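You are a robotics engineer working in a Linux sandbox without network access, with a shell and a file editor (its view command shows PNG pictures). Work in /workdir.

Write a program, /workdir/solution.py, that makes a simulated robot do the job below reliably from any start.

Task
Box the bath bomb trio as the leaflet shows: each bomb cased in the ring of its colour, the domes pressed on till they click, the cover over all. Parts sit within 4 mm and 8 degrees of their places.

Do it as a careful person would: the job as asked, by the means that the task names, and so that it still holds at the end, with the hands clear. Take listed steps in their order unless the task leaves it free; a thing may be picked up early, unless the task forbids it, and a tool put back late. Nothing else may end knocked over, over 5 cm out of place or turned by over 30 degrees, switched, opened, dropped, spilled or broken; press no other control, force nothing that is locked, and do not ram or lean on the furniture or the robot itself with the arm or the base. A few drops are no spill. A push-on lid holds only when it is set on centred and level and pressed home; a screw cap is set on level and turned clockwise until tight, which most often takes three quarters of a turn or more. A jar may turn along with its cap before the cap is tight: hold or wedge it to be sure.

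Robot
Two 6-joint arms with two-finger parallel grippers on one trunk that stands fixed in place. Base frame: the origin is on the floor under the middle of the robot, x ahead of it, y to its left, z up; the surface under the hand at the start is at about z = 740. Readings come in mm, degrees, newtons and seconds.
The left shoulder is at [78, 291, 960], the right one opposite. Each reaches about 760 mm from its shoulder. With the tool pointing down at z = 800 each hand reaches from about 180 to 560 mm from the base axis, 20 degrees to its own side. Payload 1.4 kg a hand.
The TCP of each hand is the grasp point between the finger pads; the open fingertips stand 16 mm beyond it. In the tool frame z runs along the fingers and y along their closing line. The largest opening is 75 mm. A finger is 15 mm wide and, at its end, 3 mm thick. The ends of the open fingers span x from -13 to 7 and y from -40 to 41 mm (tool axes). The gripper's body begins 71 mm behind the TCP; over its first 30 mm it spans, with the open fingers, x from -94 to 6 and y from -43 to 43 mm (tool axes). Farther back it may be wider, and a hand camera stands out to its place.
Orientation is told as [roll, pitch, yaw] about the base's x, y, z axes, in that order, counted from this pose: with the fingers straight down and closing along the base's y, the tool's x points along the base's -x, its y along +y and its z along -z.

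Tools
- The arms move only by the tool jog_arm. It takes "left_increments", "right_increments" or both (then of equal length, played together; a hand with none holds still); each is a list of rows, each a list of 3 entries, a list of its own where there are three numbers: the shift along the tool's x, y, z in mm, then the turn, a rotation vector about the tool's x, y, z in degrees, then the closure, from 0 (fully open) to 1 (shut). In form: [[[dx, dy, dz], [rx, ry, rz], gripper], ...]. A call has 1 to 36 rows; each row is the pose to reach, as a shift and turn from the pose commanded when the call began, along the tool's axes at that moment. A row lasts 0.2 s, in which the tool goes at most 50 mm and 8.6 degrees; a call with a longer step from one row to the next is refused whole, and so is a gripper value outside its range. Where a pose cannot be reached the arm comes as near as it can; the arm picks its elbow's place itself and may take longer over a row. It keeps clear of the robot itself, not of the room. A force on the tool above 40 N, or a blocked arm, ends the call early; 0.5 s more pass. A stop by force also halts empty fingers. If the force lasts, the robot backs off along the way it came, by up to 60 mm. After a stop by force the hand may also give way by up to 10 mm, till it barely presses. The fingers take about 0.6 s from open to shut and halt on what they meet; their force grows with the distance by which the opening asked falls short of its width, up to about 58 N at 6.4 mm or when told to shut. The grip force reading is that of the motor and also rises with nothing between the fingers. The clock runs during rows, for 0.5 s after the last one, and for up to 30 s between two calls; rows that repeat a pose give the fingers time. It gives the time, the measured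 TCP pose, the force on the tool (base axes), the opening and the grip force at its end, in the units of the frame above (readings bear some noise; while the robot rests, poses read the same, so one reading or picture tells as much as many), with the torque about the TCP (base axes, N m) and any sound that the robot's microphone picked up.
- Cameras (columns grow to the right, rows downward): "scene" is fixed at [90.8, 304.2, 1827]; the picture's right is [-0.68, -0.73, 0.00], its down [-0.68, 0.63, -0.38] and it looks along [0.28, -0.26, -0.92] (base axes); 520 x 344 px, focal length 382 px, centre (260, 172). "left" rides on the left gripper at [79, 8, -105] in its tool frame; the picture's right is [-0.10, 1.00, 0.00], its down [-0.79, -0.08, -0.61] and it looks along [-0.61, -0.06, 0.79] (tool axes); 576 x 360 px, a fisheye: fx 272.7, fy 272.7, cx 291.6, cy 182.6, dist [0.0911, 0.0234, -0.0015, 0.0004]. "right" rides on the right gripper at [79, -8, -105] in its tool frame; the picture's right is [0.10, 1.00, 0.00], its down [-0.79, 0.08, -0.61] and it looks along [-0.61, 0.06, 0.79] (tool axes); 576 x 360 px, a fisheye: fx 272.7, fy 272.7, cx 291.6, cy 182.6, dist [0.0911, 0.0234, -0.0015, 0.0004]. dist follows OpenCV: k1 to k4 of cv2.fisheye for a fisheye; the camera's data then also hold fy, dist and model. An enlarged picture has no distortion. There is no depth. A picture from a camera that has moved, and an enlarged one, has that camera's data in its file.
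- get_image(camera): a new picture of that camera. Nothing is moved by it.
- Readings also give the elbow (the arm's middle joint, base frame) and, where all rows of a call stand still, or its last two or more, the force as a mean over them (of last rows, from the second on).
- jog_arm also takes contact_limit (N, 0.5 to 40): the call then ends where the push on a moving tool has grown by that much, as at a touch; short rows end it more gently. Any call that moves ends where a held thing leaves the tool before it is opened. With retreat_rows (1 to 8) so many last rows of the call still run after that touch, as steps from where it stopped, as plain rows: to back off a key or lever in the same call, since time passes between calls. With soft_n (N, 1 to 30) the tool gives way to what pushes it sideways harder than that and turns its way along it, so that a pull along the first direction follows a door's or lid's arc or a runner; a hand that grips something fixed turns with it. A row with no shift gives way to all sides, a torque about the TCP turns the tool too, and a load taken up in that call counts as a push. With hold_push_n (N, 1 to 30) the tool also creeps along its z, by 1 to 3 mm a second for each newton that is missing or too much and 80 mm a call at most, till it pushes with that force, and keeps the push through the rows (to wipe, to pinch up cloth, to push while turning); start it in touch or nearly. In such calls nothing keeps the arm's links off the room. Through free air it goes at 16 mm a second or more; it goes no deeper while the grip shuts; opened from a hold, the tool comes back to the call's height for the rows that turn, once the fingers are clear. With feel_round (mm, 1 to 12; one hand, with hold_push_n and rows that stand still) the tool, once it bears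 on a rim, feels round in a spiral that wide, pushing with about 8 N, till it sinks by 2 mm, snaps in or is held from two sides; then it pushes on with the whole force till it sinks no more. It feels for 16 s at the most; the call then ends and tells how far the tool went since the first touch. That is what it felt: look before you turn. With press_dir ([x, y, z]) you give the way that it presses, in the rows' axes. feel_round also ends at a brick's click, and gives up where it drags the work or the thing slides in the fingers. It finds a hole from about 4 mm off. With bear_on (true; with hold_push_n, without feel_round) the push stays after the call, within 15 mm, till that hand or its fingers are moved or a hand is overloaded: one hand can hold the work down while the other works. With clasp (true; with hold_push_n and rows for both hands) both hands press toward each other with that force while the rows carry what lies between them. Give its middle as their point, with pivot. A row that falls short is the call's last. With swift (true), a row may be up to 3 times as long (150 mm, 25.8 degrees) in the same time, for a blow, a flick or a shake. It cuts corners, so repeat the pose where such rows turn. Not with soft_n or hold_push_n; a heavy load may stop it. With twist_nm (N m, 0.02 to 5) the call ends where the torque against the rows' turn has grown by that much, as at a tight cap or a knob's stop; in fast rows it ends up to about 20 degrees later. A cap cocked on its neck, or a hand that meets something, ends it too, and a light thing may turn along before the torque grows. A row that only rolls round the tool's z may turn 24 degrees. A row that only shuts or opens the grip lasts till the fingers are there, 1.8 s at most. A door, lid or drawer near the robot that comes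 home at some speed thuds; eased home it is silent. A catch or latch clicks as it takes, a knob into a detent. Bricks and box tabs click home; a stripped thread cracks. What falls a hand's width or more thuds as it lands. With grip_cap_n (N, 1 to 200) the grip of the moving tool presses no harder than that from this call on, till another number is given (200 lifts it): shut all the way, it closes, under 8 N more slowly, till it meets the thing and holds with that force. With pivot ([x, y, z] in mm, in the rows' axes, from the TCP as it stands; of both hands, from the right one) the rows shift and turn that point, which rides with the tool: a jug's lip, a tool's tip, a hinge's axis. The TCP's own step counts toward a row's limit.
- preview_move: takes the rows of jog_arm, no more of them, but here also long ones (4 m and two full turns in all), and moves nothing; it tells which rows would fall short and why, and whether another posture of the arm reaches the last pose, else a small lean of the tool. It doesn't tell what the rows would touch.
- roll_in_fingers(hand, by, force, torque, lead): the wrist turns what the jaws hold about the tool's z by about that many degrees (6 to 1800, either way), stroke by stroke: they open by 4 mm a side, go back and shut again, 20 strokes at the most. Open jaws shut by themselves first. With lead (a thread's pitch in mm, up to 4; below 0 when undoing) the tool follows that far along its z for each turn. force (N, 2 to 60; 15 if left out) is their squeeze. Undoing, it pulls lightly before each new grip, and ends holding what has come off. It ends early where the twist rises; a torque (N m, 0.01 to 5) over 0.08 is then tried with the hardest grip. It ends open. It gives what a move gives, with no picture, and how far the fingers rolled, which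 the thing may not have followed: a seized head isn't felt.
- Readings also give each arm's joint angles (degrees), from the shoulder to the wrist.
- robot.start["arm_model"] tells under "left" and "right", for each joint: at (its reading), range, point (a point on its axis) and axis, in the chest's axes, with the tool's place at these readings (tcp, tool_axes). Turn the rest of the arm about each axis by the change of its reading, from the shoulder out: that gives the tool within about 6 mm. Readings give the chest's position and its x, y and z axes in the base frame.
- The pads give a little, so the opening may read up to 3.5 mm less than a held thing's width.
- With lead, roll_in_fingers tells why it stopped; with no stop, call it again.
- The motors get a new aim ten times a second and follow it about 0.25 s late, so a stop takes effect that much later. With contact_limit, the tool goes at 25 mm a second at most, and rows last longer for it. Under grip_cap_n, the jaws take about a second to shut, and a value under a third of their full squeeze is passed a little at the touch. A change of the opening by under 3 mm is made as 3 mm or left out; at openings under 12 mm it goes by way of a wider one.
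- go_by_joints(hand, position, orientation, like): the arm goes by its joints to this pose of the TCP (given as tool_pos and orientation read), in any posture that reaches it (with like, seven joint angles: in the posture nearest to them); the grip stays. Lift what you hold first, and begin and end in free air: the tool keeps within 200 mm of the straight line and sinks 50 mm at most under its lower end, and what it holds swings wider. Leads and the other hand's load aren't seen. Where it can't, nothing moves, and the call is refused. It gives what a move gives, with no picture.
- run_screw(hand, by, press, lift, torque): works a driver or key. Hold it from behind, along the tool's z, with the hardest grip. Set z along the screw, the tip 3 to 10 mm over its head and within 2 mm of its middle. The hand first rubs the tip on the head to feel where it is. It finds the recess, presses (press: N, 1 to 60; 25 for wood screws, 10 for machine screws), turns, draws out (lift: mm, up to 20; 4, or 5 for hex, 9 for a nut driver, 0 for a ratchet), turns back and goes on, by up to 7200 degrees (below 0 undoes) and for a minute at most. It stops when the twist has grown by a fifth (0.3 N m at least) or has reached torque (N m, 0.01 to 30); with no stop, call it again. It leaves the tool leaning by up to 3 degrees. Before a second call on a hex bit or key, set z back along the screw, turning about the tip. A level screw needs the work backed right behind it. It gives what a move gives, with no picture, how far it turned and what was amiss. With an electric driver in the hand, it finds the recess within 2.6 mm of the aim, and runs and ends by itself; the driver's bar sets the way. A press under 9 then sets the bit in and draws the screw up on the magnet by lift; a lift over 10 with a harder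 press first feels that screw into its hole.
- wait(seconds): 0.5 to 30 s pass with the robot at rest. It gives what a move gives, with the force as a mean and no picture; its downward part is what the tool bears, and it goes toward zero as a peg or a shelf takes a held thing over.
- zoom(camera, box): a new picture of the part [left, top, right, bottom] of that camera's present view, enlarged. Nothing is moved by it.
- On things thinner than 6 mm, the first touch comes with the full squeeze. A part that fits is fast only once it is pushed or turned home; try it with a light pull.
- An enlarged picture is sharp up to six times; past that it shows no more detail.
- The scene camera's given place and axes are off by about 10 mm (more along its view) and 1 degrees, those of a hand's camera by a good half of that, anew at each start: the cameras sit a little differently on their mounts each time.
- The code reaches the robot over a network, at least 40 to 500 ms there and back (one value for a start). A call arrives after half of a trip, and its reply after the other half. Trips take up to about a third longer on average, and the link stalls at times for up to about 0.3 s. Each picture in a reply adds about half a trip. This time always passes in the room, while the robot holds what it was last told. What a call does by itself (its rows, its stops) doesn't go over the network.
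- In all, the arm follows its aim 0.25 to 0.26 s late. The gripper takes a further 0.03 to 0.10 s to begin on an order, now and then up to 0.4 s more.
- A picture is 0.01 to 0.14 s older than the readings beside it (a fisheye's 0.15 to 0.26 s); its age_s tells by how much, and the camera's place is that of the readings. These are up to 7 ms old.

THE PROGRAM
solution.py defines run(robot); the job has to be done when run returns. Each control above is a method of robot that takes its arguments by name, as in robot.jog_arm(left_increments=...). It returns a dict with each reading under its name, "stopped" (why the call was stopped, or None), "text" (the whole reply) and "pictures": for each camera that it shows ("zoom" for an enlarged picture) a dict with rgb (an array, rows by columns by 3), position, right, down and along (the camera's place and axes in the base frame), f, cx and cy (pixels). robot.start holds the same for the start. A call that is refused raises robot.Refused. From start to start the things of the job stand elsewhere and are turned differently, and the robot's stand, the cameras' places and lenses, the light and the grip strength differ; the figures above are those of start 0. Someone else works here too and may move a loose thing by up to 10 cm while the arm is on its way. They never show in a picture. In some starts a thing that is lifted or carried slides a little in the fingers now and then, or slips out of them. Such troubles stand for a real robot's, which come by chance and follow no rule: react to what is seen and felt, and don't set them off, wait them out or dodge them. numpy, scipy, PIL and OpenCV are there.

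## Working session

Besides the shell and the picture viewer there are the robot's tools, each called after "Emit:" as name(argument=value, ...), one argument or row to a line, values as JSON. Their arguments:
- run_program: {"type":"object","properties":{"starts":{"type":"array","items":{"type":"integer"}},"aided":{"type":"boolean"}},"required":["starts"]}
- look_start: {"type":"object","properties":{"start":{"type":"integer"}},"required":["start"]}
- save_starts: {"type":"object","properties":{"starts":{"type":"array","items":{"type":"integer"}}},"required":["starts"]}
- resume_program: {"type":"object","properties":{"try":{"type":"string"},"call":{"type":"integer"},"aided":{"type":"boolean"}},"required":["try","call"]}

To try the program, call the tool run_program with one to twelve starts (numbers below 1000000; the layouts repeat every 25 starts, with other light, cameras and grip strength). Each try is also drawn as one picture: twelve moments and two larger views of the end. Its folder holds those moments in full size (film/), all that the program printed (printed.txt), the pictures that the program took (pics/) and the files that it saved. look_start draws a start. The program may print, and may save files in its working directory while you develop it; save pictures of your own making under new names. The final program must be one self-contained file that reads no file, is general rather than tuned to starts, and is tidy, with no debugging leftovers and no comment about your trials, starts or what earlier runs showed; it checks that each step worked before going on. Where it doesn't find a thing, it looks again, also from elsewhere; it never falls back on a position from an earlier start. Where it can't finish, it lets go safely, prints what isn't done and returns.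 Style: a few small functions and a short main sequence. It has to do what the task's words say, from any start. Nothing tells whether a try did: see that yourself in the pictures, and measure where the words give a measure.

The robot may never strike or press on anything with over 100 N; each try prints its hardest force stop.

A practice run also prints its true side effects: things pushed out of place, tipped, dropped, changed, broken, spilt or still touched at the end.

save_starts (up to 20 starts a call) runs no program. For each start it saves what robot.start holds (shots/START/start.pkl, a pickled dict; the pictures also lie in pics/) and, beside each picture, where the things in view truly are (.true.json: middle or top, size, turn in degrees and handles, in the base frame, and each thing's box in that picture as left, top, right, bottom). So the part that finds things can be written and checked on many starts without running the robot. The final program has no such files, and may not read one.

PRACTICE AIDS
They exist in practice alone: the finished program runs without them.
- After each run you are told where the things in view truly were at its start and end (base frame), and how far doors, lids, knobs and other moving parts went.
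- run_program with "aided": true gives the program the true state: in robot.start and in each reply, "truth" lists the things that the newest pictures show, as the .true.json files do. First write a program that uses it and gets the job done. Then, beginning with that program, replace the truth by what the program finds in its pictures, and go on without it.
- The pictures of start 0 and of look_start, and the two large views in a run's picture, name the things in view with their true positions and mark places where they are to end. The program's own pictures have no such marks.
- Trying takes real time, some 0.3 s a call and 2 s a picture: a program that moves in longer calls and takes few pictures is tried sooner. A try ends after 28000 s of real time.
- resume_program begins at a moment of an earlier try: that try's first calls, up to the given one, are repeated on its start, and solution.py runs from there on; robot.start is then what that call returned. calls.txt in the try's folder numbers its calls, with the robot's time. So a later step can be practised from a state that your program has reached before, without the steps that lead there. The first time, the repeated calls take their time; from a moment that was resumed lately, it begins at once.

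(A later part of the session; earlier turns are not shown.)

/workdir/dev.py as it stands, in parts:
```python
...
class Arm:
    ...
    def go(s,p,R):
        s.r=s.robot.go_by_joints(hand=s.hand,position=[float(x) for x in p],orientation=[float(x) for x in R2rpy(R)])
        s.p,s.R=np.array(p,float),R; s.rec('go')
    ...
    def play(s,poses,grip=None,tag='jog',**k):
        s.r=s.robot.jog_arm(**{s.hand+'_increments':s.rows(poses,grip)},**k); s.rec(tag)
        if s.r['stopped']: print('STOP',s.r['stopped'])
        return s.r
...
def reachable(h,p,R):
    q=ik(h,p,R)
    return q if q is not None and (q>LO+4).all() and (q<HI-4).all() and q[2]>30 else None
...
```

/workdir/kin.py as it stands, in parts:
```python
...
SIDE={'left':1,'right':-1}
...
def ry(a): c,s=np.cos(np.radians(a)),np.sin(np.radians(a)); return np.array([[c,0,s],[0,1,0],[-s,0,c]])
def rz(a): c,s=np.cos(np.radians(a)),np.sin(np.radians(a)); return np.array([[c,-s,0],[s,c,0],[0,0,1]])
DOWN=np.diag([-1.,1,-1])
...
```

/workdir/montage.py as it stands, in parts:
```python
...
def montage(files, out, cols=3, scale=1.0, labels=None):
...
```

View /workdir/v/m.png

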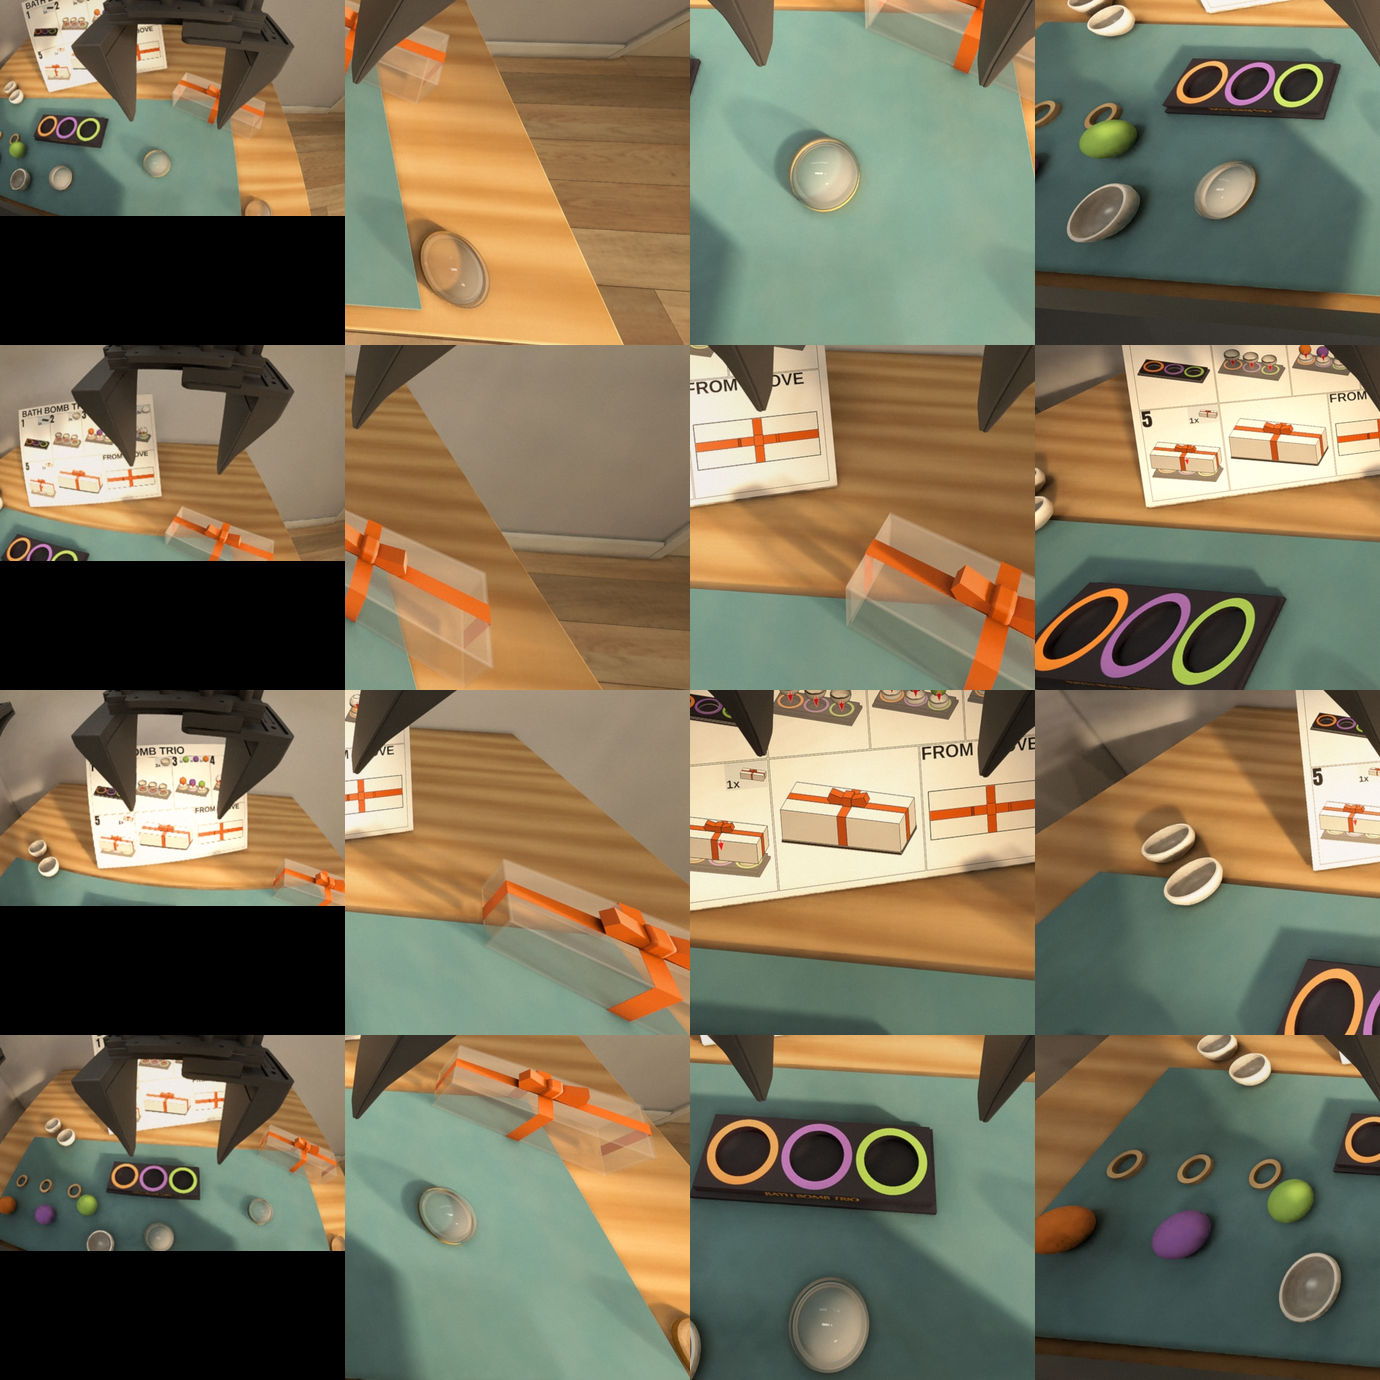

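```bash
cd /workdir && ls && cat kin.py dev.py cam.py && cat solution.py
```

```text
__pycache__
an1.py
cam.py
dev.py
fitk.py
fitk2.py
fitk3.py
geo1.py
kin.py
montage.py
pics
plot.py
pnp.py
pnp2.py
runs
shots
show_starts.py
solution.py
start0
v
import numpy as np
from scipy.spatial.transform import Rotation as Rot
SIDE={'left':1,'right':-1}
def rx(a): c,s=np.cos(np.radians(a)),np.sin(np.radians(a)); return np.array([[1,0,0],[0,c,-s],[0,s,c]])
def ry(a): c,s=np.cos(np.radians(a)),np.sin(np.radians(a)); return np.array([[c,0,s],[0,1,0],[-s,0,c]])
def rz(a): c,s=np.cos(np.radians(a)),np.sin(np.radians(a)); return np.array([[c,-s,0],[s,c,0],[0,0,1]])
DOWN=np.diag([-1.,1,-1])
def rpy2R(o): return rz(o[2])@ry(o[1])@rx(o[0])@DOWN
def R2rpy(R): return Rot.from_matrix(R@DOWN).as_euler('xyz',degrees=True)
def six(q): return np.array([q[0],q[1],q[3],q[4],q[5],q[6]],float)
def fk(hand,q,full=False,P=(20,264,60,245,74.1,44,166.2)):
    s=SIDE[hand]
    R0=rz(-s*q[0]); p0=np.array([60,300*s,960.]); p1=p0+R0@[P[0],0,0]
    R1=R0@ry(q[1]); p2=p1+R1@[0,0,P[1]]
    R2=R1@ry(q[2]); p3=p2+R2@[-P[2],0,P[3]]
    R3=R2@ry(q[3]); p4=p3+R3@[0,0,P[4]]
    R4=R3@rx(-s*(q[4]-90)); R5=R4@rz(-s*q[5]); p=p4+R5@[P[5],0,P[6]]
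    if full:
        return p,R5,np.array([p0,p1,p2,p3,p4,p4]),np.array([[0,0,-s],R0[:,1],R0[:,1],R0[:,1],-s*R3[:,0],-s*R4[:,2]])
    return p,R5
LO=np.array([-148,-88,2,-88,2,-118.]);HI=np.array([173,118,175,88,178,118.])
def ik(hand,p,R):
    s=SIDE[hand]
    w=np.asarray(p,float)-R@[44,0,166.2]-[60,300*s,960]
    phi=np.degrees(np.arctan2(w[1],w[0]))
    M=rz(-phi)@R
    pitch,a,b=Rot.from_matrix(M).as_euler('YXZ',degrees=True)
    pitch%=360
    r=np.hypot(w[0],w[1])-20-74.1*np.sin(np.radians(pitch)); z=w[2]-74.1*np.cos(np.radians(pitch))
    d=np.hypot(r,z); L=np.hypot(60,245)
    c=(d*d-264**2-L*L)/(2*264*L)
    if abs(c)>1: return None
    e=np.arccos(c)
    q2=np.degrees(np.arctan2(r,z)-np.arctan2(L*np.sin(e),264+L*np.cos(e)))
    q3=np.degrees(e+np.arctan2(60,245))
    return np.array([-s*phi,q2,q3,pitch-q2-q3,90-s*a,-s*b])
import numpy as np,pickle,time
from kin import *
np.set_printoptions(precision=2,suppress=True,linewidth=200)
class Arm:
    def __init__(s,robot,hand):
        s.robot,s.hand=robot,hand; s.r=robot.start; s.grip=0.; s.log=[]
    def go(s,p,R):
        s.r=s.robot.go_by_joints(hand=s.hand,position=[float(x) for x in p],orientation=[float(x) for x in R2rpy(R)])
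        s.p,s.R=np.array(p,float),R; s.rec('go')
    def rec(s,tag):
        s.log.append((tag,ik(s.hand,s.p,s.R),{k:v for k,v in s.r.items() if k not in('pictures','text')}))
    def rows(s,poses,grip=None):
        if grip is not None: s.grip=grip
        out=[[[float(x) for x in s.R.T@(p-s.p)],[float(x) for x in Rot.from_matrix(s.R.T@R).as_rotvec(degrees=True)],float(s.grip)] for p,R in poses]
        s.p,s.R=poses[-1]
        return out
    def play(s,poses,grip=None,tag='jog',**k):
        s.r=s.robot.jog_arm(**{s.hand+'_increments':s.rows(poses,grip)},**k); s.rec(tag)
        if s.r['stopped']: print('STOP',s.r['stopped'])
        return s.r
    def playq(s,qs,**k): return s.play([fk(s.hand,q) for q in qs],**k)
    def line(s,p,R,step=25,turn=6,hold=0,**k):
        p=np.array(p,float); rv=Rot.from_matrix(s.R.T@R).as_rotvec(degrees=True)
        n=int(max(1,np.ceil(np.linalg.norm(p-s.p)/step),np.ceil(np.linalg.norm(rv)/turn)))
        P=[(s.p+(p-s.p)*i/n,s.R@Rot.from_rotvec(rv*i/n,degrees=True).as_matrix()) for i in range(1,n+1)]+[(p,R)]*hold
        for i in range(0,len(P),36): s.play(P[i:i+36],**k)
    @property
    def pose(s): return np.array(s.r[s.hand+'_tool_pos']),rpy2R(s.r[s.hand+'_orientation'])
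    @property
    def q(s): return ik(s.hand,*s.pose)
    @property
    def qc(s): return ik(s.hand,s.p,s.R)
def tool(hand,p,tilt,psi=0):
    phi=np.degrees(np.arctan2(p[1]-300*SIDE[hand],p[0]-60))
    return rz(phi+psi)@ry(-tilt)@DOWN
BAND=np.array([.5,1.8,1.25,1.25,1.2,.8]); BIAS=np.array([0,-.3,-.15,0,0,0])
def joint_move(a,tq,**k):
    q0=a.q; d=tq-q0
    n=2
    while True:
        t=np.linspace(0,1,n+1)[1:]
        Q=[q0+d*x+BIAS+BAND*np.sign(d)*np.minimum(1,abs(d)/.1)*min(1,(i+1)/2) for i,x in enumerate(t)]
        Q+= [Q[-1]]*2+[(Q[-1]+tq+BIAS)/2,tq+BIAS]
        P=[(a.p,a.R)]+[fk(a.hand,q) for q in Q]
        if all(np.linalg.norm(x[0]-y[0])<45 and Rot.from_matrix(x[1].T@y[1]).magnitude()<np.radians(8) for x,y in zip(P,P[1:])) or n>100: break
        n+=1
    for i in range(0,len(Q),36): a.playq(Q[i:i+36],**k)
def reachable(h,p,R):
    q=ik(h,p,R)
    return q if q is not None and (q>LO+4).all() and (q<HI-4).all() and q[2]>30 else None
def joint_path(a,tq,n):
    q0=a.q; d=tq-q0
    t=np.linspace(0,1,n+1)[1:]
    Q=[q0+d*x+BIAS+BAND*np.sign(d)*np.minimum(1,abs(d)/.1)*min(1,(i+1)/2) for i,x in enumerate(t)]
    return [fk(a.hand,q) for q in Q+[Q[-1]]*2+[(Q[-1]+tq+BIAS)/2,tq+BIAS]]
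def both_move(A,TQ):
    n=2
    ok=lambda P:all(np.linalg.norm(x[0]-y[0])<45 and Rot.from_matrix(x[1].T@y[1]).magnitude()<np.radians(8) for x,y in zip(P,P[1:]))
    while not all(ok([(a.p,a.R)]+joint_path(a,q,n)) for a,q in zip(A,TQ)) and n<32: n+=1
    r=A[0].robot.jog_arm(**{a.hand+'_increments':a.rows(joint_path(a,q,n)) for a,q in zip(A,TQ)})
    for a in A: a.r=r
import numpy as np,cv2
from scipy.ndimage import map_coordinates
from kin import *
class View:
    def __init__(s,pic,p=None,R=None):
        s.pic=pic; s.rgb=pic['rgb']; s.fish='dist' in pic and pic.get('model')=='fisheye'
        s.p=np.array(pic['position'],float) if p is None else p
        if R is None:
            U,_,V=np.linalg.svd(np.array([pic['right'],pic['down'],pic['along']],float).T); R=U@V
        s.R=R; s.f=pic['f']; s.c=np.array([pic['cx'],pic['cy']])
    def projc(s,X):
        r=np.hypot(X[...,0],X[...,1])+1e-9
        if s.fish:
            t=np.arctan2(r,X[...,2]); k=s.pic['dist']; t2=t*t
            m=t*(1+t2*(k[0]+t2*(k[1]+t2*(k[2]+t2*k[3]))))/r
        else: m=1/np.maximum(X[...,2],1e-3)
        return X[...,:2]*m[...,None]*s.f+s.c+OFF
    def proj(s,X): return s.projc((np.asarray(X)-s.p)@s.R)
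    def rayc(s,uv):
        x=(np.asarray(uv,float)-s.c-OFF)/s.f; d=np.linalg.norm(x,axis=-1)+1e-12
        if s.fish:
            k=s.pic['dist']; T=np.linspace(0,1.6,400); t2=T*T
            t=np.interp(d,T*(1+t2*(k[0]+t2*(k[1]+t2*(k[2]+t2*k[3])))),T)
        else: t=np.arctan(d)
        return np.concatenate([x*(np.sin(t)/d)[...,None],np.cos(t)[...,None]],-1)
    def ray(s,uv): return s.rayc(uv)@s.R.T
OFF=-0.5
def circle(c,r,n=48,axis=(0,0,1)):
    a=np.array(axis,float); a/=np.linalg.norm(a); u=np.cross([0,1,0] if abs(a[1])<.9 else [1,0,0],a); u/=np.linalg.norm(u); v=np.cross(a,u)
    t=np.linspace(0,2*np.pi,n,endpoint=False)[:,None]
    return np.asarray(c)+r*(np.cos(t)*u+np.sin(t)*v)
def sphere(c,r,eye,n=48):
    d=np.asarray(c)-eye; D=np.linalg.norm(d)
    return circle(c-d*r*r/D**2,r*np.sqrt(1-r*r/D**2),n,d)
def draw(v,curves,scale=2,col=(255,0,255)):
    im=cv2.resize(v.rgb,None,fx=scale,fy=scale,interpolation=cv2.INTER_CUBIC)
    for X in curves:
        for p in (v.proj(X)+.5)*scale-.5:
            if abs(p).max()<5000: cv2.circle(im,(int(round(p[0])),int(round(p[1]))),1 if scale>1 else 0,col,-1)
    return im
import sys; sys.path.insert(0,'/workdir')
from dev import *
def run(robot):
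    A=[Arm(robot,h) for h in SIDE]
    P=[([290,400,1000],-3),([400,400,1040],20),([420,150,1040],20),([300,150,1000],0)]
    pose=lambda a,k:(np.array(P[k][0])*[1,SIDE[a.hand],1],ry(-P[k][1])@DOWN)
    for a in A: a.go(*pose(a,0))
    res=[]; T={}
    for k in range(4):
        both_move(A,[ik(a.hand,*pose(a,k)) for a in A])
        for a in A:
            for box in (None,[20,0,220,200],[190,0,390,200],[360,0,560,200]):
                r=robot.zoom(camera=a.hand,box=box) if box else robot.get_image(camera=a.hand)
                res.append(dict(hand=a.hand,k=k,box=box,q=a.q,pic=list(r['pictures'].values())[0]))
                for t in r['truth']: T[t['name'],tuple(t['centre'])]=t
    pickle.dump((list(T.values()),res),open('res.pkl','wb'))
```

```bash
cd /workdir && cat pnp.py montage.py show_starts.py && python3 show_starts.py | head -60 && cat shots/0/pics/*scene*.true.json | head -80
```

```text
from cam import *
import pickle,glob,sys
from scipy.optimize import least_squares
np.set_printoptions(precision=2,suppress=True,linewidth=200)
def model(T,eye):
    C=[]
    for t in T:
        c=np.array(t['centre'])
        if t['name']=='gift tray':
            u=rz(t['yaw'])[:,0]
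            for k in(-1,0,1):
                for r,s in((31,1),(24.7,-1)): C.append((circle([*(c+66*k*u)[:2],764],r),s))
        if t['name']=='small bath bomb':
            c=c.copy(); c[2]=t['foot_top_z'][0]+22.5; C.append((sphere(c,22.5,eye),1))
    return C
def sat(v):
    a=cv2.GaussianBlur(v.rgb.astype(np.float32),(0,0),.7)
    return np.maximum(a[...,0],np.minimum(a[...,0]*1.6,a[...,1]))-a.min(-1)*.8
def edges(v,S,C,w):
    out=[]
    for X,s in C:
        uv=v.proj(X); t=np.roll(uv,-1,0)-np.roll(uv,1,0); n=np.c_[t[:,1],-t[:,0]]; n/=np.linalg.norm(n,axis=1)[:,None]
        n*=np.sign(((uv-uv.mean(0))*n).sum())*s
        k=np.arange(-w-1,w+1.01,.25); P=uv[:,None]+n[:,None]*k[:,None]
        prof=map_coordinates(S,[P[...,1],P[...,0]],order=1,cval=np.nan)
        g=prof[:,:-8]-prof[:,8:]; g=np.nan_to_num(g); i=g.argmax(1); ok=(g.max(1)>15)&(i>0)&(i<g.shape[1]-1)
        out.append((X[ok],(uv+n*k[4:-4][i][:,None])[ok],n[ok]))
    return [np.concatenate(x) for x in zip(*out)]
def solve(pic,T):
    v=View(pic); S=sat(v); p0,R0=v.p.copy(),v.R.copy()
    C=model(T,v.p)
    inner=np.concatenate([(c[0]-c[0].mean(0))*(1-.1*c[1])+c[0].mean(0) for c in C])[::3]; outer=np.concatenate([(c[0]-c[0].mean(0))*(1+.2*c[1])+c[0].mean(0) for c in C])[::3]
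    best=(-1e9,)
    Sb=cv2.GaussianBlur(S,(0,0),1.5)
    for a in np.arange(-8,8.1,.7):
      for b in np.arange(-8,8.1,.7):
        for c in np.arange(-6,6.1,1.5):
            v.R=R0@Rot.from_rotvec([a,b,c],degrees=True).as_matrix()
            A=v.proj(inner);B=v.proj(outer)
            sc=np.nansum(map_coordinates(Sb,A.T[::-1],order=0,cval=np.nan)-map_coordinates(Sb,B.T[::-1],order=0,cval=np.nan))
            if sc>best[0]: best=(sc,v.R)
    v.R=best[1]
    for w in (4,3,3,2,1.5,1.5):
        X,uv,n=edges(v,S,model(T,v.p),w)
        if len(X)<120: return None
        p1,R1=v.p.copy(),v.R.copy()
        def f(x):
            v.p=p1+x[:3]; v.R=R1@Rot.from_rotvec(x[3:],degrees=True).as_matrix()
            return np.r_[((v.proj(X)-uv)*n).sum(1),(v.p-p0)/50]
        r=least_squares(f,np.zeros(6),loss='cauchy',f_scale=.5); f(r.x)
    cov=np.linalg.inv(r.jac.T@r.jac)
    return v,len(X),np.median(abs(r.fun)),np.sqrt(np.diag(cov))
if __name__=='__main__':
  for f in sorted(glob.glob(f'runs/{sys.argv[1]}*/res.pkl')):
    T,res=pickle.load(open(f,'rb')); out=[]
    for e in res:
        s=solve(e['pic'],T)
        if s is None: continue
        v,n,med,sd=s; v0=View(e['pic'])
        Rt=fk(e['hand'],e['q'])[1]
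        out.append(dict(hand=e['hand'],q=e['q'],p=v.p,R=v.R,p0=v0.p,R0=v0.R,n=n,med=med,sd=sd,tq=e['tq']))
        if 'start8' in f: print(e['hand'][0],e['q'].round(0),'dp',v.p-v0.p,'dR(tool)',Rot.from_matrix(Rt.T@v.R@v0.R.T@Rt).as_rotvec(degrees=True),n,round(med,2),sd.max().round(1))
    pickle.dump(out,open(f.replace('res.pkl','pnp.pkl'),'wb'))
import sys
from PIL import Image, ImageDraw
def montage(files, out, cols=3, scale=1.0, labels=None):
    ims=[Image.open(f).convert('RGB') if isinstance(f,str) else Image.fromarray(f) for f in files]
    ims=[i.resize((int(i.width*scale),int(i.height*scale)),Image.LANCZOS) for i in ims]
    w=max(i.width for i in ims);h=max(i.height for i in ims)
    rows=(len(ims)+cols-1)//cols
    M=Image.new('RGB',(w*cols,h*rows))
    for k,i in enumerate(ims):
        if labels: ImageDraw.Draw(i).text((3,3),str(labels[k]),fill=(255,255,0))
        M.paste(i,((k%cols)*w,(k//cols)*h))
    M.save(out)
if __name__=='__main__':
    montage(sys.argv[3:],sys.argv[1],int(sys.argv[2]),labels=[f.split('/')[-1] for f in sys.argv[3:]])
import json,glob,pickle,numpy as np
from PIL import Image
for s in range(25):
    things={}
    try:
        for c in ['scene','left','right']:
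            for t in json.load(open(f'shots/{s}/pics/000_{c}.true.json'))['things']:
                things[(t['name'],tuple(t['centre']))]=t
    except FileNotFoundError: continue
    print('start',s)
    for k,t in sorted(things.items()):
        print('   ',t['name'],t['centre'],t['size'],t['yaw'],t['tilt'],t['foot_top_z'])
start 0
    bath bomb board [399.0, -10.0, 747.0] [860.0, 320.0, 14.0] -90.0 0 [740.0, 754.0]
    bath bomb leaflet [697.0, 21.0, 873.0] [420.0, 193.0, 265.0] -85.0 0 [740.0, 1005.0]
    case cup [295.0, 159.0, 760.0] [53.0, 53.0, 28.0] 153.0 0 [746.0, 774.0]
    case cup [309.0, 319.0, 760.0] [53.0, 53.0, 28.0] 38.0 0 [746.0, 774.0]
    case cup [345.0, 434.0, 757.0] [53.0, 53.0, 28.0] 153.0 14 [735.0, 779.0]
    case dome [307.0, -260.0, 762.0] [59.0, 58.0, 32.0] 80.0 0 [746.0, 778.0]
    case dome [327.0, -163.0, 762.0] [59.0, 58.0, 32.0] 105.0 0 [746.0, 778.0]
    case dome [352.0, -363.0, 762.0] [59.0, 58.0, 32.0] 115.0 0 [746.0, 778.0]
    gift tray [363.0, -28.0, 755.0] [218.0, 82.0, 18.0] -154.0 0 [746.0, 764.0]
    ribboned cover [552.0, -366.0, 788.0] [216.0, 80.0, 84.0] -170.0 0 [746.0, 830.0]
    small bath bomb [399.0, 180.0, 772.0] [45.0, 45.0, 45.0] -90.0 0 [750.0, 795.0]
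    small bath bomb [444.0, 347.0, 768.0] [45.0, 45.0, 45.0] 59.0 0 [746.0, 791.0]
    small bath bomb [576.0, 327.0, 762.0] [45.0, 45.0, 45.0] 104.0 0 [740.0, 785.0]
start 1
    bath bomb board [399.0, 40.0, 747.0] [860.0, 320.0, 14.0] -90.0 0 [740.0, 754.0]
    case cup [404.0, 454.0, 760.0] [53.0, 53.0, 28.0] 167.0 0 [746.0, 774.0]
    case cup [451.0, -110.0, 760.0] [53.0, 53.0, 28.0] -75.0 0 [746.0, 774.0]
    case cup [579.0, 445.0, 754.0] [53.0, 53.0, 28.0] -132.0 0 [740.0, 768.0]
    case dome [342.0, -122.0, 762.0] [59.0, 58.0, 32.0] 95.0 0 [746.0, 778.0]
    case dome [350.0, -240.0, 762.0] [59.0, 58.0, 32.0] 116.0 0 [746.0, 778.0]
    case dome [411.0, -400.0, 761.0] [59.0, 58.0, 32.0] -127.0 9 [738.0, 783.0]
    gift tray [426.0, -1.0, 755.0] [218.0, 82.0, 18.0] -176.0 0 [746.0, 764.0]
    ribboned cover [566.0, -314.0, 787.0] [216.0, 80.0, 84.0] 110.0 4 [740.0, 835.0]
    small bath bomb [289.0, 365.0, 768.0] [45.0, 45.0, 45.0] -170.0 0 [746.0, 791.0]
    small bath bomb [350.0, 214.0, 768.0] [45.0, 45.0, 45.0] 22.0 0 [746.0, 791.0]
    small bath bomb [456.0, 333.0, 768.0] [45.0, 45.0, 45.0] -164.0 0 [746.0, 791.0]
start 2
    case cup [418.0, 27.0, 760.0] [53.0, 53.0, 28.0] 97.0 0 [746.0, 774.0]
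    case cup [431.0, 394.0, 760.0] [53.0, 53.0, 28.0] -4.0 0 [746.0, 774.0]
    case cup [564.0, 332.0, 760.0] [53.0, 53.0, 28.0] -166.0 0 [746.0, 774.0]
    case dome [409.0, -298.0, 762.0] [59.0, 58.0, 32.0] 145.0 0 [746.0, 778.0]
    case dome [555.0, -178.0, 762.0] [59.0, 58.0, 32.0] 53.0 0 [746.0, 778.0]
    case dome [580.0, -430.0, 762.0] [59.0, 58.0, 32.0] 116.0 0 [746.0, 778.0]
    gift tray [541.0, -5.0, 755.0] [218.0, 82.0, 18.0] 88.0 0 [746.0, 764.0]
    ribboned cover [645.0, -320.0, 788.0] [216.0, 80.0, 84.0] -2.0 0 [746.0, 830.0]
    small bath bomb [401.0, 295.0, 768.0] [45.0, 45.0, 45.0] 116.0 0 [746.0, 791.0]
    small bath bomb [450.0, 143.0, 768.0] [45.0, 45.0, 45.0] 108.0 0 [746.0, 791.0]
    small bath bomb [518.0, 443.0, 762.0] [45.0, 45.0, 45.0] -114.0 0 [740.0, 785.0]
start 3
    bath bomb board [399.0, 40.0, 747.0] [860.0, 320.0, 14.0] -90.0 0 [740.0, 754.0]
    case cup [470.0, 284.0, 760.0] [53.0, 53.0, 28.0] -136.0 0 [746.0, 774.0]
    case cup [532.0, -25.0, 760.0] [53.0, 53.0, 28.0] -86.0 0 [746.0, 774.0]
    case cup [540.0, 389.0, 760.0] [53.0, 53.0, 28.0] -95.0 0 [746.0, 774.0]
    case dome [296.0, -207.0, 762.0] [59.0, 58.0, 32.0] 53.0 0 [746.0, 778.0]
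    case dome [318.0, 15.0, 762.0] [59.0, 58.0, 32.0] 58.0 0 [746.0, 778.0]
    case dome [379.0, -399.0, 761.0] [59.0, 58.0, 32.0] -154.0 10 [738.0, 783.0]
    gift tray [449.0, 40.0, 755.0] [218.0, 82.0, 18.0] -90.0 0 [746.0, 764.0]
    ribboned cover [542.0, -334.0, 788.0] [216.0, 80.0, 84.0] -48.0 0 [746.0, 830.0]
    small bath bomb [333.0, 118.0, 768.0] [45.0, 45.0, 45.0] -135.0 0 [746.0, 791.0]
    small bath bomb [356.0, 425.0, 768.0] [45.0, 45.0, 45.0] -1.0 0 [746.0, 791.0]
    small bath bomb [447.0, 487.0, 762.0] [45.0, 45.0, 45.0] 93.0 0 [740.0, 785.0]
start 4
    bath bomb board [380.0, 85.0, 747.0] [860.0, 320.0, 14.0] -90.0 0 [740.0, 754.0]
    bath bomb leaflet [693.0, 20.0, 873.0] [420.0, 193.0, 265.0] -82.0 0 [740.0, 1005.0]
    case cup [273.0, 337.0, 760.0] [53.0, 53.0, 28.0] 158.0 0 [746.0, 774.0]
    case cup [520.0, 254.0, 760.0] [53.0, 53.0, 28.0] 17.0 0 [746.0, 774.0]
    case cup [570.0, 506.0, 754.0] [53.0, 53.0, 28.0] -93.0 0 [740.0, 768.0]
    case dome [271.0, -154.0, 762.0] [59.0, 58.0, 32.0] -170.0 0 [746.0, 778.0]
    case dome [284.0, -288.0, 762.0] [59.0, 58.0, 32.0] 38.0 0 [746.0, 778.0]
{"time_s": 0.0, "things": [{"name": "gift tray", "centre": [363.0, -28.0, 755.0], "size": [218.0, 82.0, 18.0], "yaw": -154.0, "tilt": 0, "foot_top_z": [746.0, 764.0], "box": [247, 151, 317, 199]}, {"name": "case cup", "centre": [295.0, 159.0, 760.0], "size": [53.0, 53.0, 28.0], "yaw": 153.0, "tilt": 0, "foot_top_z": [746.0, 774.0]}, {"name": "small bath bomb", "centre": [576.0, 327.0, 762.0], "size": [45.0, 45.0, 45.0], "yaw": 104.0, "tilt": 0, "foot_top_z": [740.0, 785.0], "box": [132, 193, 149, 208]}, {"name": "case cup", "centre": [345.0, 434.0, 757.0], "size": [53.0, 53.0, 28.0], "yaw": 153.0, "tilt": 14, "foot_top_z": [735.0, 779.0], "box": [148,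 277, 169, 297]}, {"name": "small bath bomb", "centre": [444.0, 347.0, 768.0], "size": [45.0, 45.0, 45.0], "yaw": 59.0, "tilt": 0, "foot_top_z": [746.0, 791.0], "box": [154, 229, 170, 245]}, {"name": "case cup", "centre": [309.0, 319.0, 760.0], "size": [53.0, 53.0, 28.0], "yaw": 38.0, "tilt": 0, "foot_top_z": [746.0, 774.0], "box": [191, 256, 211, 277]}, {"name": "small bath bomb", "centre": [399.0, 180.0, 772.0], "size": [45.0, 45.0, 45.0], "yaw": -90.0, "tilt": 0, "foot_top_z": [750.0, 795.0], "box": [210, 206, 220, 217]}, {"name": "ribboned cover", "centre": [552.0, -366.0, 788.0], "size": [216.0, 80.0, 84.0], "yaw": -170.0, "tilt": 0, "foot_top_z": [746.0, 830.0], "box": [279, 39, 340, 98]}, {"name": "case dome", "centre": [327.0, -163.0, 762.0], "size": [59.0, 58.0, 32.0], "yaw": 105.0, "tilt": 0, "foot_top_z": [746.0, 778.0], "box": [308, 145, 328, 164]}, {"name": "case dome", "centre": [307.0, -260.0, 762.0], "size": [59.0, 58.0, 32.0], "yaw": 80.0, "tilt": 0, "foot_top_z": [746.0, 778.0], "box": [334, 130, 354, 149]}, {"name": "case dome", "centre": [352.0, -363.0, 762.0], "size": [59.0, 58.0, 32.0], "yaw": 115.0, "tilt": 0, "foot_top_z": [746.0, 778.0], "box": [346, 102, 365, 120]}, {"name": "bath bomb board", "centre": [399.0, -10.0, 747.0], "size": [860.0, 320.0, 14.0], "yaw": -90.0, "tilt": 0, "foot_top_z": [740.0, 754.0], "box": [120, 85, 397, 314]}, {"name": "bath bomb leaflet", "centre": [697.0, 21.0, 873.0], "size": [420.0, 193.0, 265.0], "yaw": -85.0, "tilt": 0, "foot_top_z": [740.0, 1005.0], "box": [105, 8, 262, 178]}]}Traceback (most recent call last):
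  File "/workdir/show_starts.py", line 12, in <module>
    print('   ',t['name'],t['centre'],t['size'],t['yaw'],t['tilt'],t['foot_top_z'])
    ~~~~~^^^^^^^^^^^^^^^^^^^^^^^^^^^^^^^^^^^^^^^^^^^^^^^^^^^^^^^^^^^^^^^^^^^^^^^^^^
BrokenPipeError: [Errno 32] Broken pipe
```

View /workdir/start0/pics/000_scene.png

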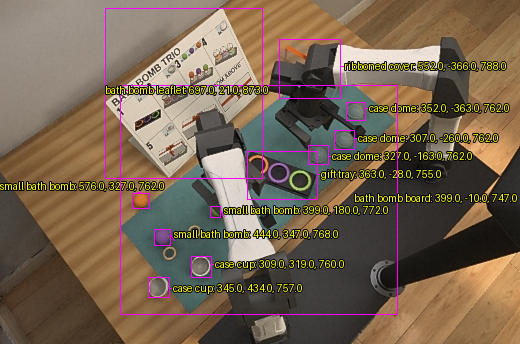

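```bash
cd /workdir && cat fitk3.py | head -80; ls v | head -50; python3 - <<'E'
import pickle,numpy as np
from montage import montage
T,res=pickle.load(open('runs/009_start0/res.pkl','rb'))
ims=[e['pic']['rgb'] for e in res if e['box'] is None]
montage(ims,'v/a.png',cols=3,scale=.8,labels=[(e['hand'],e['k']) for e in res if e['box'] is None])
E
```

```text
from fitk import *
def fkx(h,q,X):
    s=SIDE[h]; D=lambda k:Rot.from_rotvec(X[k,3:],degrees=True).as_matrix()
    R0=D(0)@rz(-s*q[0]); p0=np.array([60,300*s,960.])+X[0,:3]; p1=p0+R0@([20,0,0]+X[1,:3])
    R1=R0@D(1)@ry(q[1]); p2=p1+R1@([0,0,264]+X[2,:3])
    R2=R1@D(2)@ry(q[2]); p3=p2+R2@([-60,0,245]+X[3,:3])
    R3=R2@D(3)@ry(q[3]); p4=p3+R3@([0,0,74.1]+X[4,:3])
    R4=R3@D(4)@rx(-s*(q[4]-90)); R5=R4@D(5)@rz(-s*q[5]); p=p4+R4@X[5,:3]+R5@[44,0,166.2]
    return p,R5
def run(name,PX,flex=0,gain=0,show=True):
    print(name); PX=np.array(PX,float)
    idx=np.nonzero(PX.ravel())[0]
    for f,h,g,cp,cR in G:
        def fn(x,raw=False):
            X=np.zeros(36); X[idx]=x[18:]*PX.ravel()[idx]; X=X.reshape(6,6); m=x[:6]*[4,4,4,.6,.6,.6]; o=[]
            for e in g:
                p,R=fkx(h,e['q']+flex*x[6:12]*e['tau']+gain*x[12:18]*(e['q']-[30,30,90,50,90,0])/50,X)
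                pc=p+R@(cp+m[:3]); Rc=R@cR@Rot.from_rotvec(m[3:],degrees=True).as_matrix()
                o.append(e['W']@np.r_[pc-e['p'],Rot.from_matrix(e['R'].T@Rc).as_rotvec(degrees=True)])
            return (np.array(o),m,X) if raw else np.r_[np.concatenate(o),x]
        r=least_squares(fn,np.zeros(18+len(idx)),loss='soft_l1'); o,m,X=fn(r.x,True)
        print(' ',f[9:16],h[0],'mad %.2f cost %.0f'%(np.median(abs(o))*1.48,r.cost),*([m.round(1),X.ravel()[idx].round(1),(r.x[6:12]*flex).round(2) if flex else '',(r.x[12:18]*gain).round(2) if gain else ''] if show else []))
J=np.zeros((6,6)); J[0,5]=J[1,4]=J[2,4]=J[3,4]=J[4,3]=J[5,5]=3
if __name__=='__main__':
    run('offsets',J,show=False)
    B=J.copy(); B[0]=[20,20,20,3,3,3]
    run('base+offsets',B)
    run('base+offsets+flex',B,flex=1)
    run('base+offsets+gain',B,gain=1,show=False)
    F=np.tile([10,10,10,3,3,3],(6,1))
    run('all',F,show=False)
m.png
m0.png
m1.png
p.png
```

View /workdir/v/a.png

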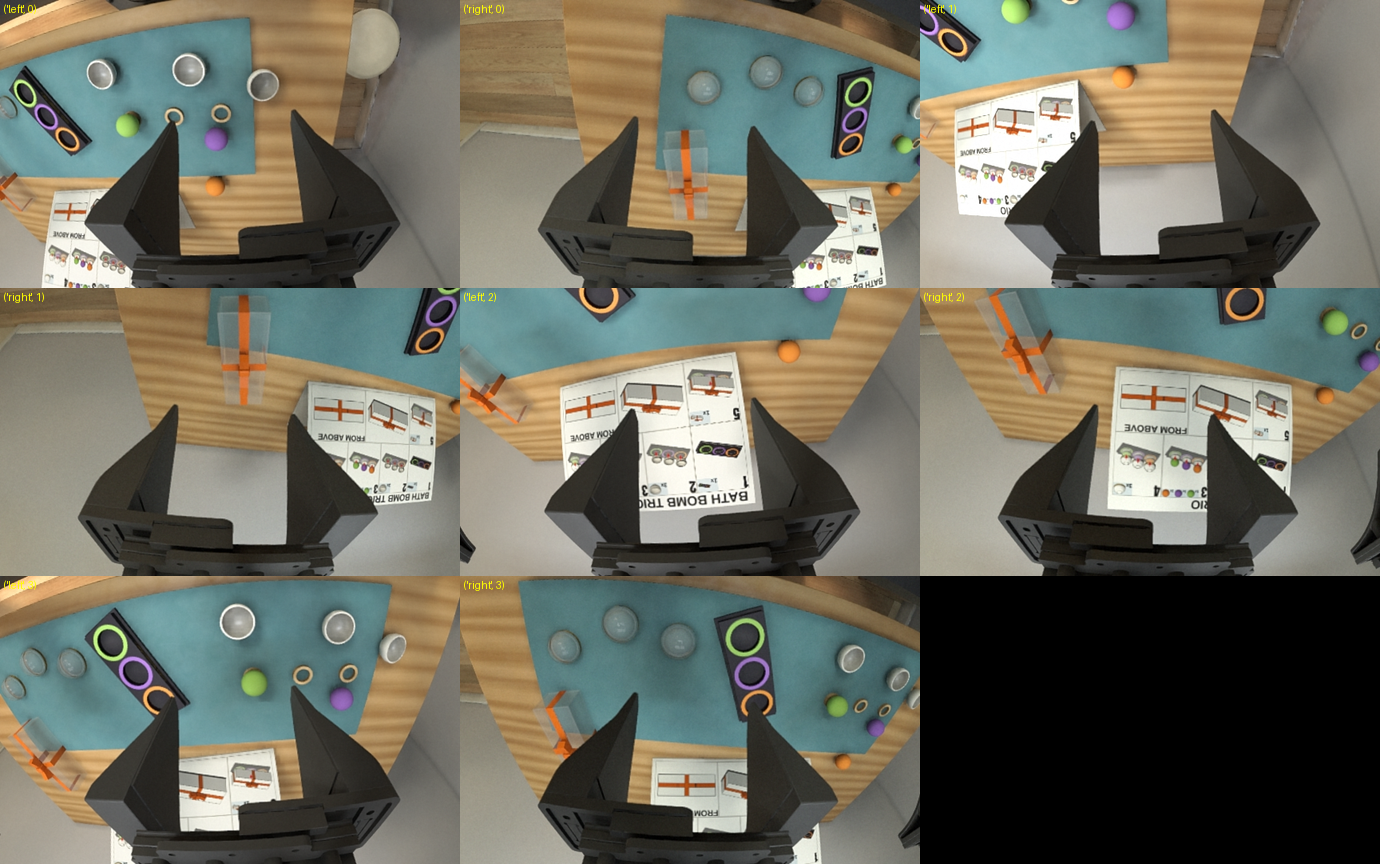

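```bash
cd /workdir && cat > solution.py <<'E'
import sys; sys.path.insert(0,'/workdir')
from dev import *
def run(robot):
    L,R=[Arm(robot,h) for h in SIDE]
    res=[]; T={}
    def shot(a,tag,box=None):
        r=robot.zoom(camera=a.hand,box=box) if box else robot.get_image(camera=a.hand)
        res.append(dict(hand=a.hand,tag=tag,box=box,q=a.q,open=a.r[a.hand+'_opening'],pic=list(r['pictures'].values())[0]))
        for t in r['truth']: T[t['name'],tuple(t['centre'])]=t
    for a in (L,R):
        a.go(np.array([420,300*SIDE[a.hand],1040]),ry(-30)@DOWN)
        for g in (0,.5,1,0):
            a.play([(a.p,a.R)]*6,grip=g)
            shot(a,'fing%g'%g); shot(a,'fing%g'%g,[190,80,390,280])
    L.go(np.array([300,130,1020]),rz(-80)@ry(-45)@DOWN)
    for yaw in (0,90,-70):
        R.go(np.array([330,-120,870]),rz(yaw)@DOWN); 
        shot(L,'hand%d'%yaw); shot(L,'hand%d'%yaw,[170,0,410,240]); res[-1]['other']=R.q
    pickle.dump((list(T.values()),res),open('res.pkl','wb'))
E
python3 -c "
from dev import *
print(reachable('left',[300,130,1020],rz(-80)@ry(-45)@DOWN))
for y in(0,90,-70):print(reachable('right',[330,-120,870],rz(y)@DOWN))
print(reachable('left',[420,300,1040],ry(-30)@DOWN))"
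```

```text
[ 20.67 -14.19 113.7   53.46  52.54 -50.01]
[ 29.82  23.85 101.1   55.05  90.    29.82]
[ 39.68  21.61 104.31  54.08  90.   -50.32]
[ 25.94  14.83 113.5   51.66  90.    95.94]
[-0.    2.17 91.01 56.82 90.   -0.  ]
```

Emit:
run_program(
  starts=[0,2],
  aided=true,
)

```text
start 0: the program ran to its end; ended at 36 s after 36 calls; force stops 0; side effects: none; picture: runs/010_start0/film.png
truly, at the start (base frame, mm): gift tray middle [363.0, -28.0, 755.0], turned -154.0 degrees; case cup middle [295.0, 159.0, 760.0], turned 153.0 degrees; small bath bomb middle [576.0, 327.0, 762.0], turned 104.0 degrees; case cup middle [345.0, 434.0, 757.0], turned 153.0 degrees; small bath bomb middle [444.0, 347.0, 768.0], turned 59.0 degrees; case cup middle [309.0, 319.0, 760.0], turned 38.0 degrees; small bath bomb middle [399.0, 180.0, 772.0], turned -90.0 degrees; ribboned cover middle [552.0, -366.0, 788.0], turned -170.0 degrees; case dome middle [327.0, -163.0, 762.0], turned 105.0 degrees; case dome middle [307.0, -260.0, 762.0], turned 80.0 degrees; case dome middle [352.0, -363.0, 762.0], turned 115.0 degrees; bath bomb board middle [399.0, -10.0, 747.0], turned -90.0 degrees; bath bomb leaflet middle [697.0, 21.0, 873.0], turned -85.0 degrees
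truly, at the end (base frame, mm): gift tray middle [363.0, -28.0, 755.0], turned -154.0 degrees; case cup middle [295.0, 159.0, 760.0], turned 153.0 degrees; small bath bomb middle [576.0, 327.0, 762.0], turned 104.0 degrees; case cup middle [345.0, 434.0, 757.0], turned 153.0 degrees; small bath bomb middle [444.0, 347.0, 768.0], turned 59.0 degrees; case cup middle [309.0, 319.0, 760.0], turned 38.0 degrees; small bath bomb middle [399.0, 180.0, 772.0], turned -90.0 degrees; ribboned cover middle [552.0, -366.0, 788.0], turned -170.0 degrees; case dome middle [327.0, -163.0, 762.0], turned 105.0 degrees; case dome middle [307.0, -260.0, 762.0], turned 80.0 degrees; case dome middle [352.0, -363.0, 762.0], turned 115.0 degrees; bath bomb board middle [399.0, -10.0, 747.0], turned -90.0 degrees; bath bomb leaflet middle [697.0, 21.0, 873.0], turned -85.0 degrees

start 2: the program ran to its end; ended at 36 s after 36 calls; force stops 0; side effects: none; picture: runs/010_start2/film.png
truly, at the start (base frame, mm): gift tray middle [541.0, -5.0, 755.0], turned 88.0 degrees; case cup middle [418.0, 27.0, 760.0], turned 97.0 degrees; small bath bomb middle [401.0, 295.0, 768.0], turned 116.0 degrees; case cup middle [431.0, 394.0, 760.0], turned -4.0 degrees; small bath bomb middle [518.0, 443.0, 762.0], turned -114.0 degrees; case cup middle [564.0, 332.0, 760.0], turned -166.0 degrees; small bath bomb middle [450.0, 143.0, 768.0], turned 108.0 degrees; ribboned cover middle [645.0, -320.0, 788.0], turned -2.0 degrees; case dome middle [555.0, -178.0, 762.0], turned 53.0 degrees; case dome middle [409.0, -298.0, 762.0], turned 145.0 degrees; case dome middle [580.0, -430.0, 762.0], turned 116.0 degrees
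truly, at the end (base frame, mm): gift tray middle [541.0, -5.0, 755.0], turned 88.0 degrees; case cup middle [418.0, 27.0, 760.0], turned 97.0 degrees; small bath bomb middle [401.0, 295.0, 768.0], turned 116.0 degrees; case cup middle [431.0, 394.0, 760.0], turned -4.0 degrees; small bath bomb middle [518.0, 443.0, 762.0], turned -114.0 degrees; case cup middle [564.0, 332.0, 760.0], turned -166.0 degrees; small bath bomb middle [450.0, 143.0, 768.0], turned 108.0 degrees; ribboned cover middle [645.0, -320.0, 788.0], turned -2.0 degrees; case dome middle [555.0, -178.0, 762.0], turned 53.0 degrees; case dome middle [409.0, -298.0, 762.0], turned 145.0 degrees; case dome middle [580.0, -430.0, 762.0], turned 116.0 degrees; bath bomb board middle [499.0, -15.0, 747.0], turned -89.0 degrees
```

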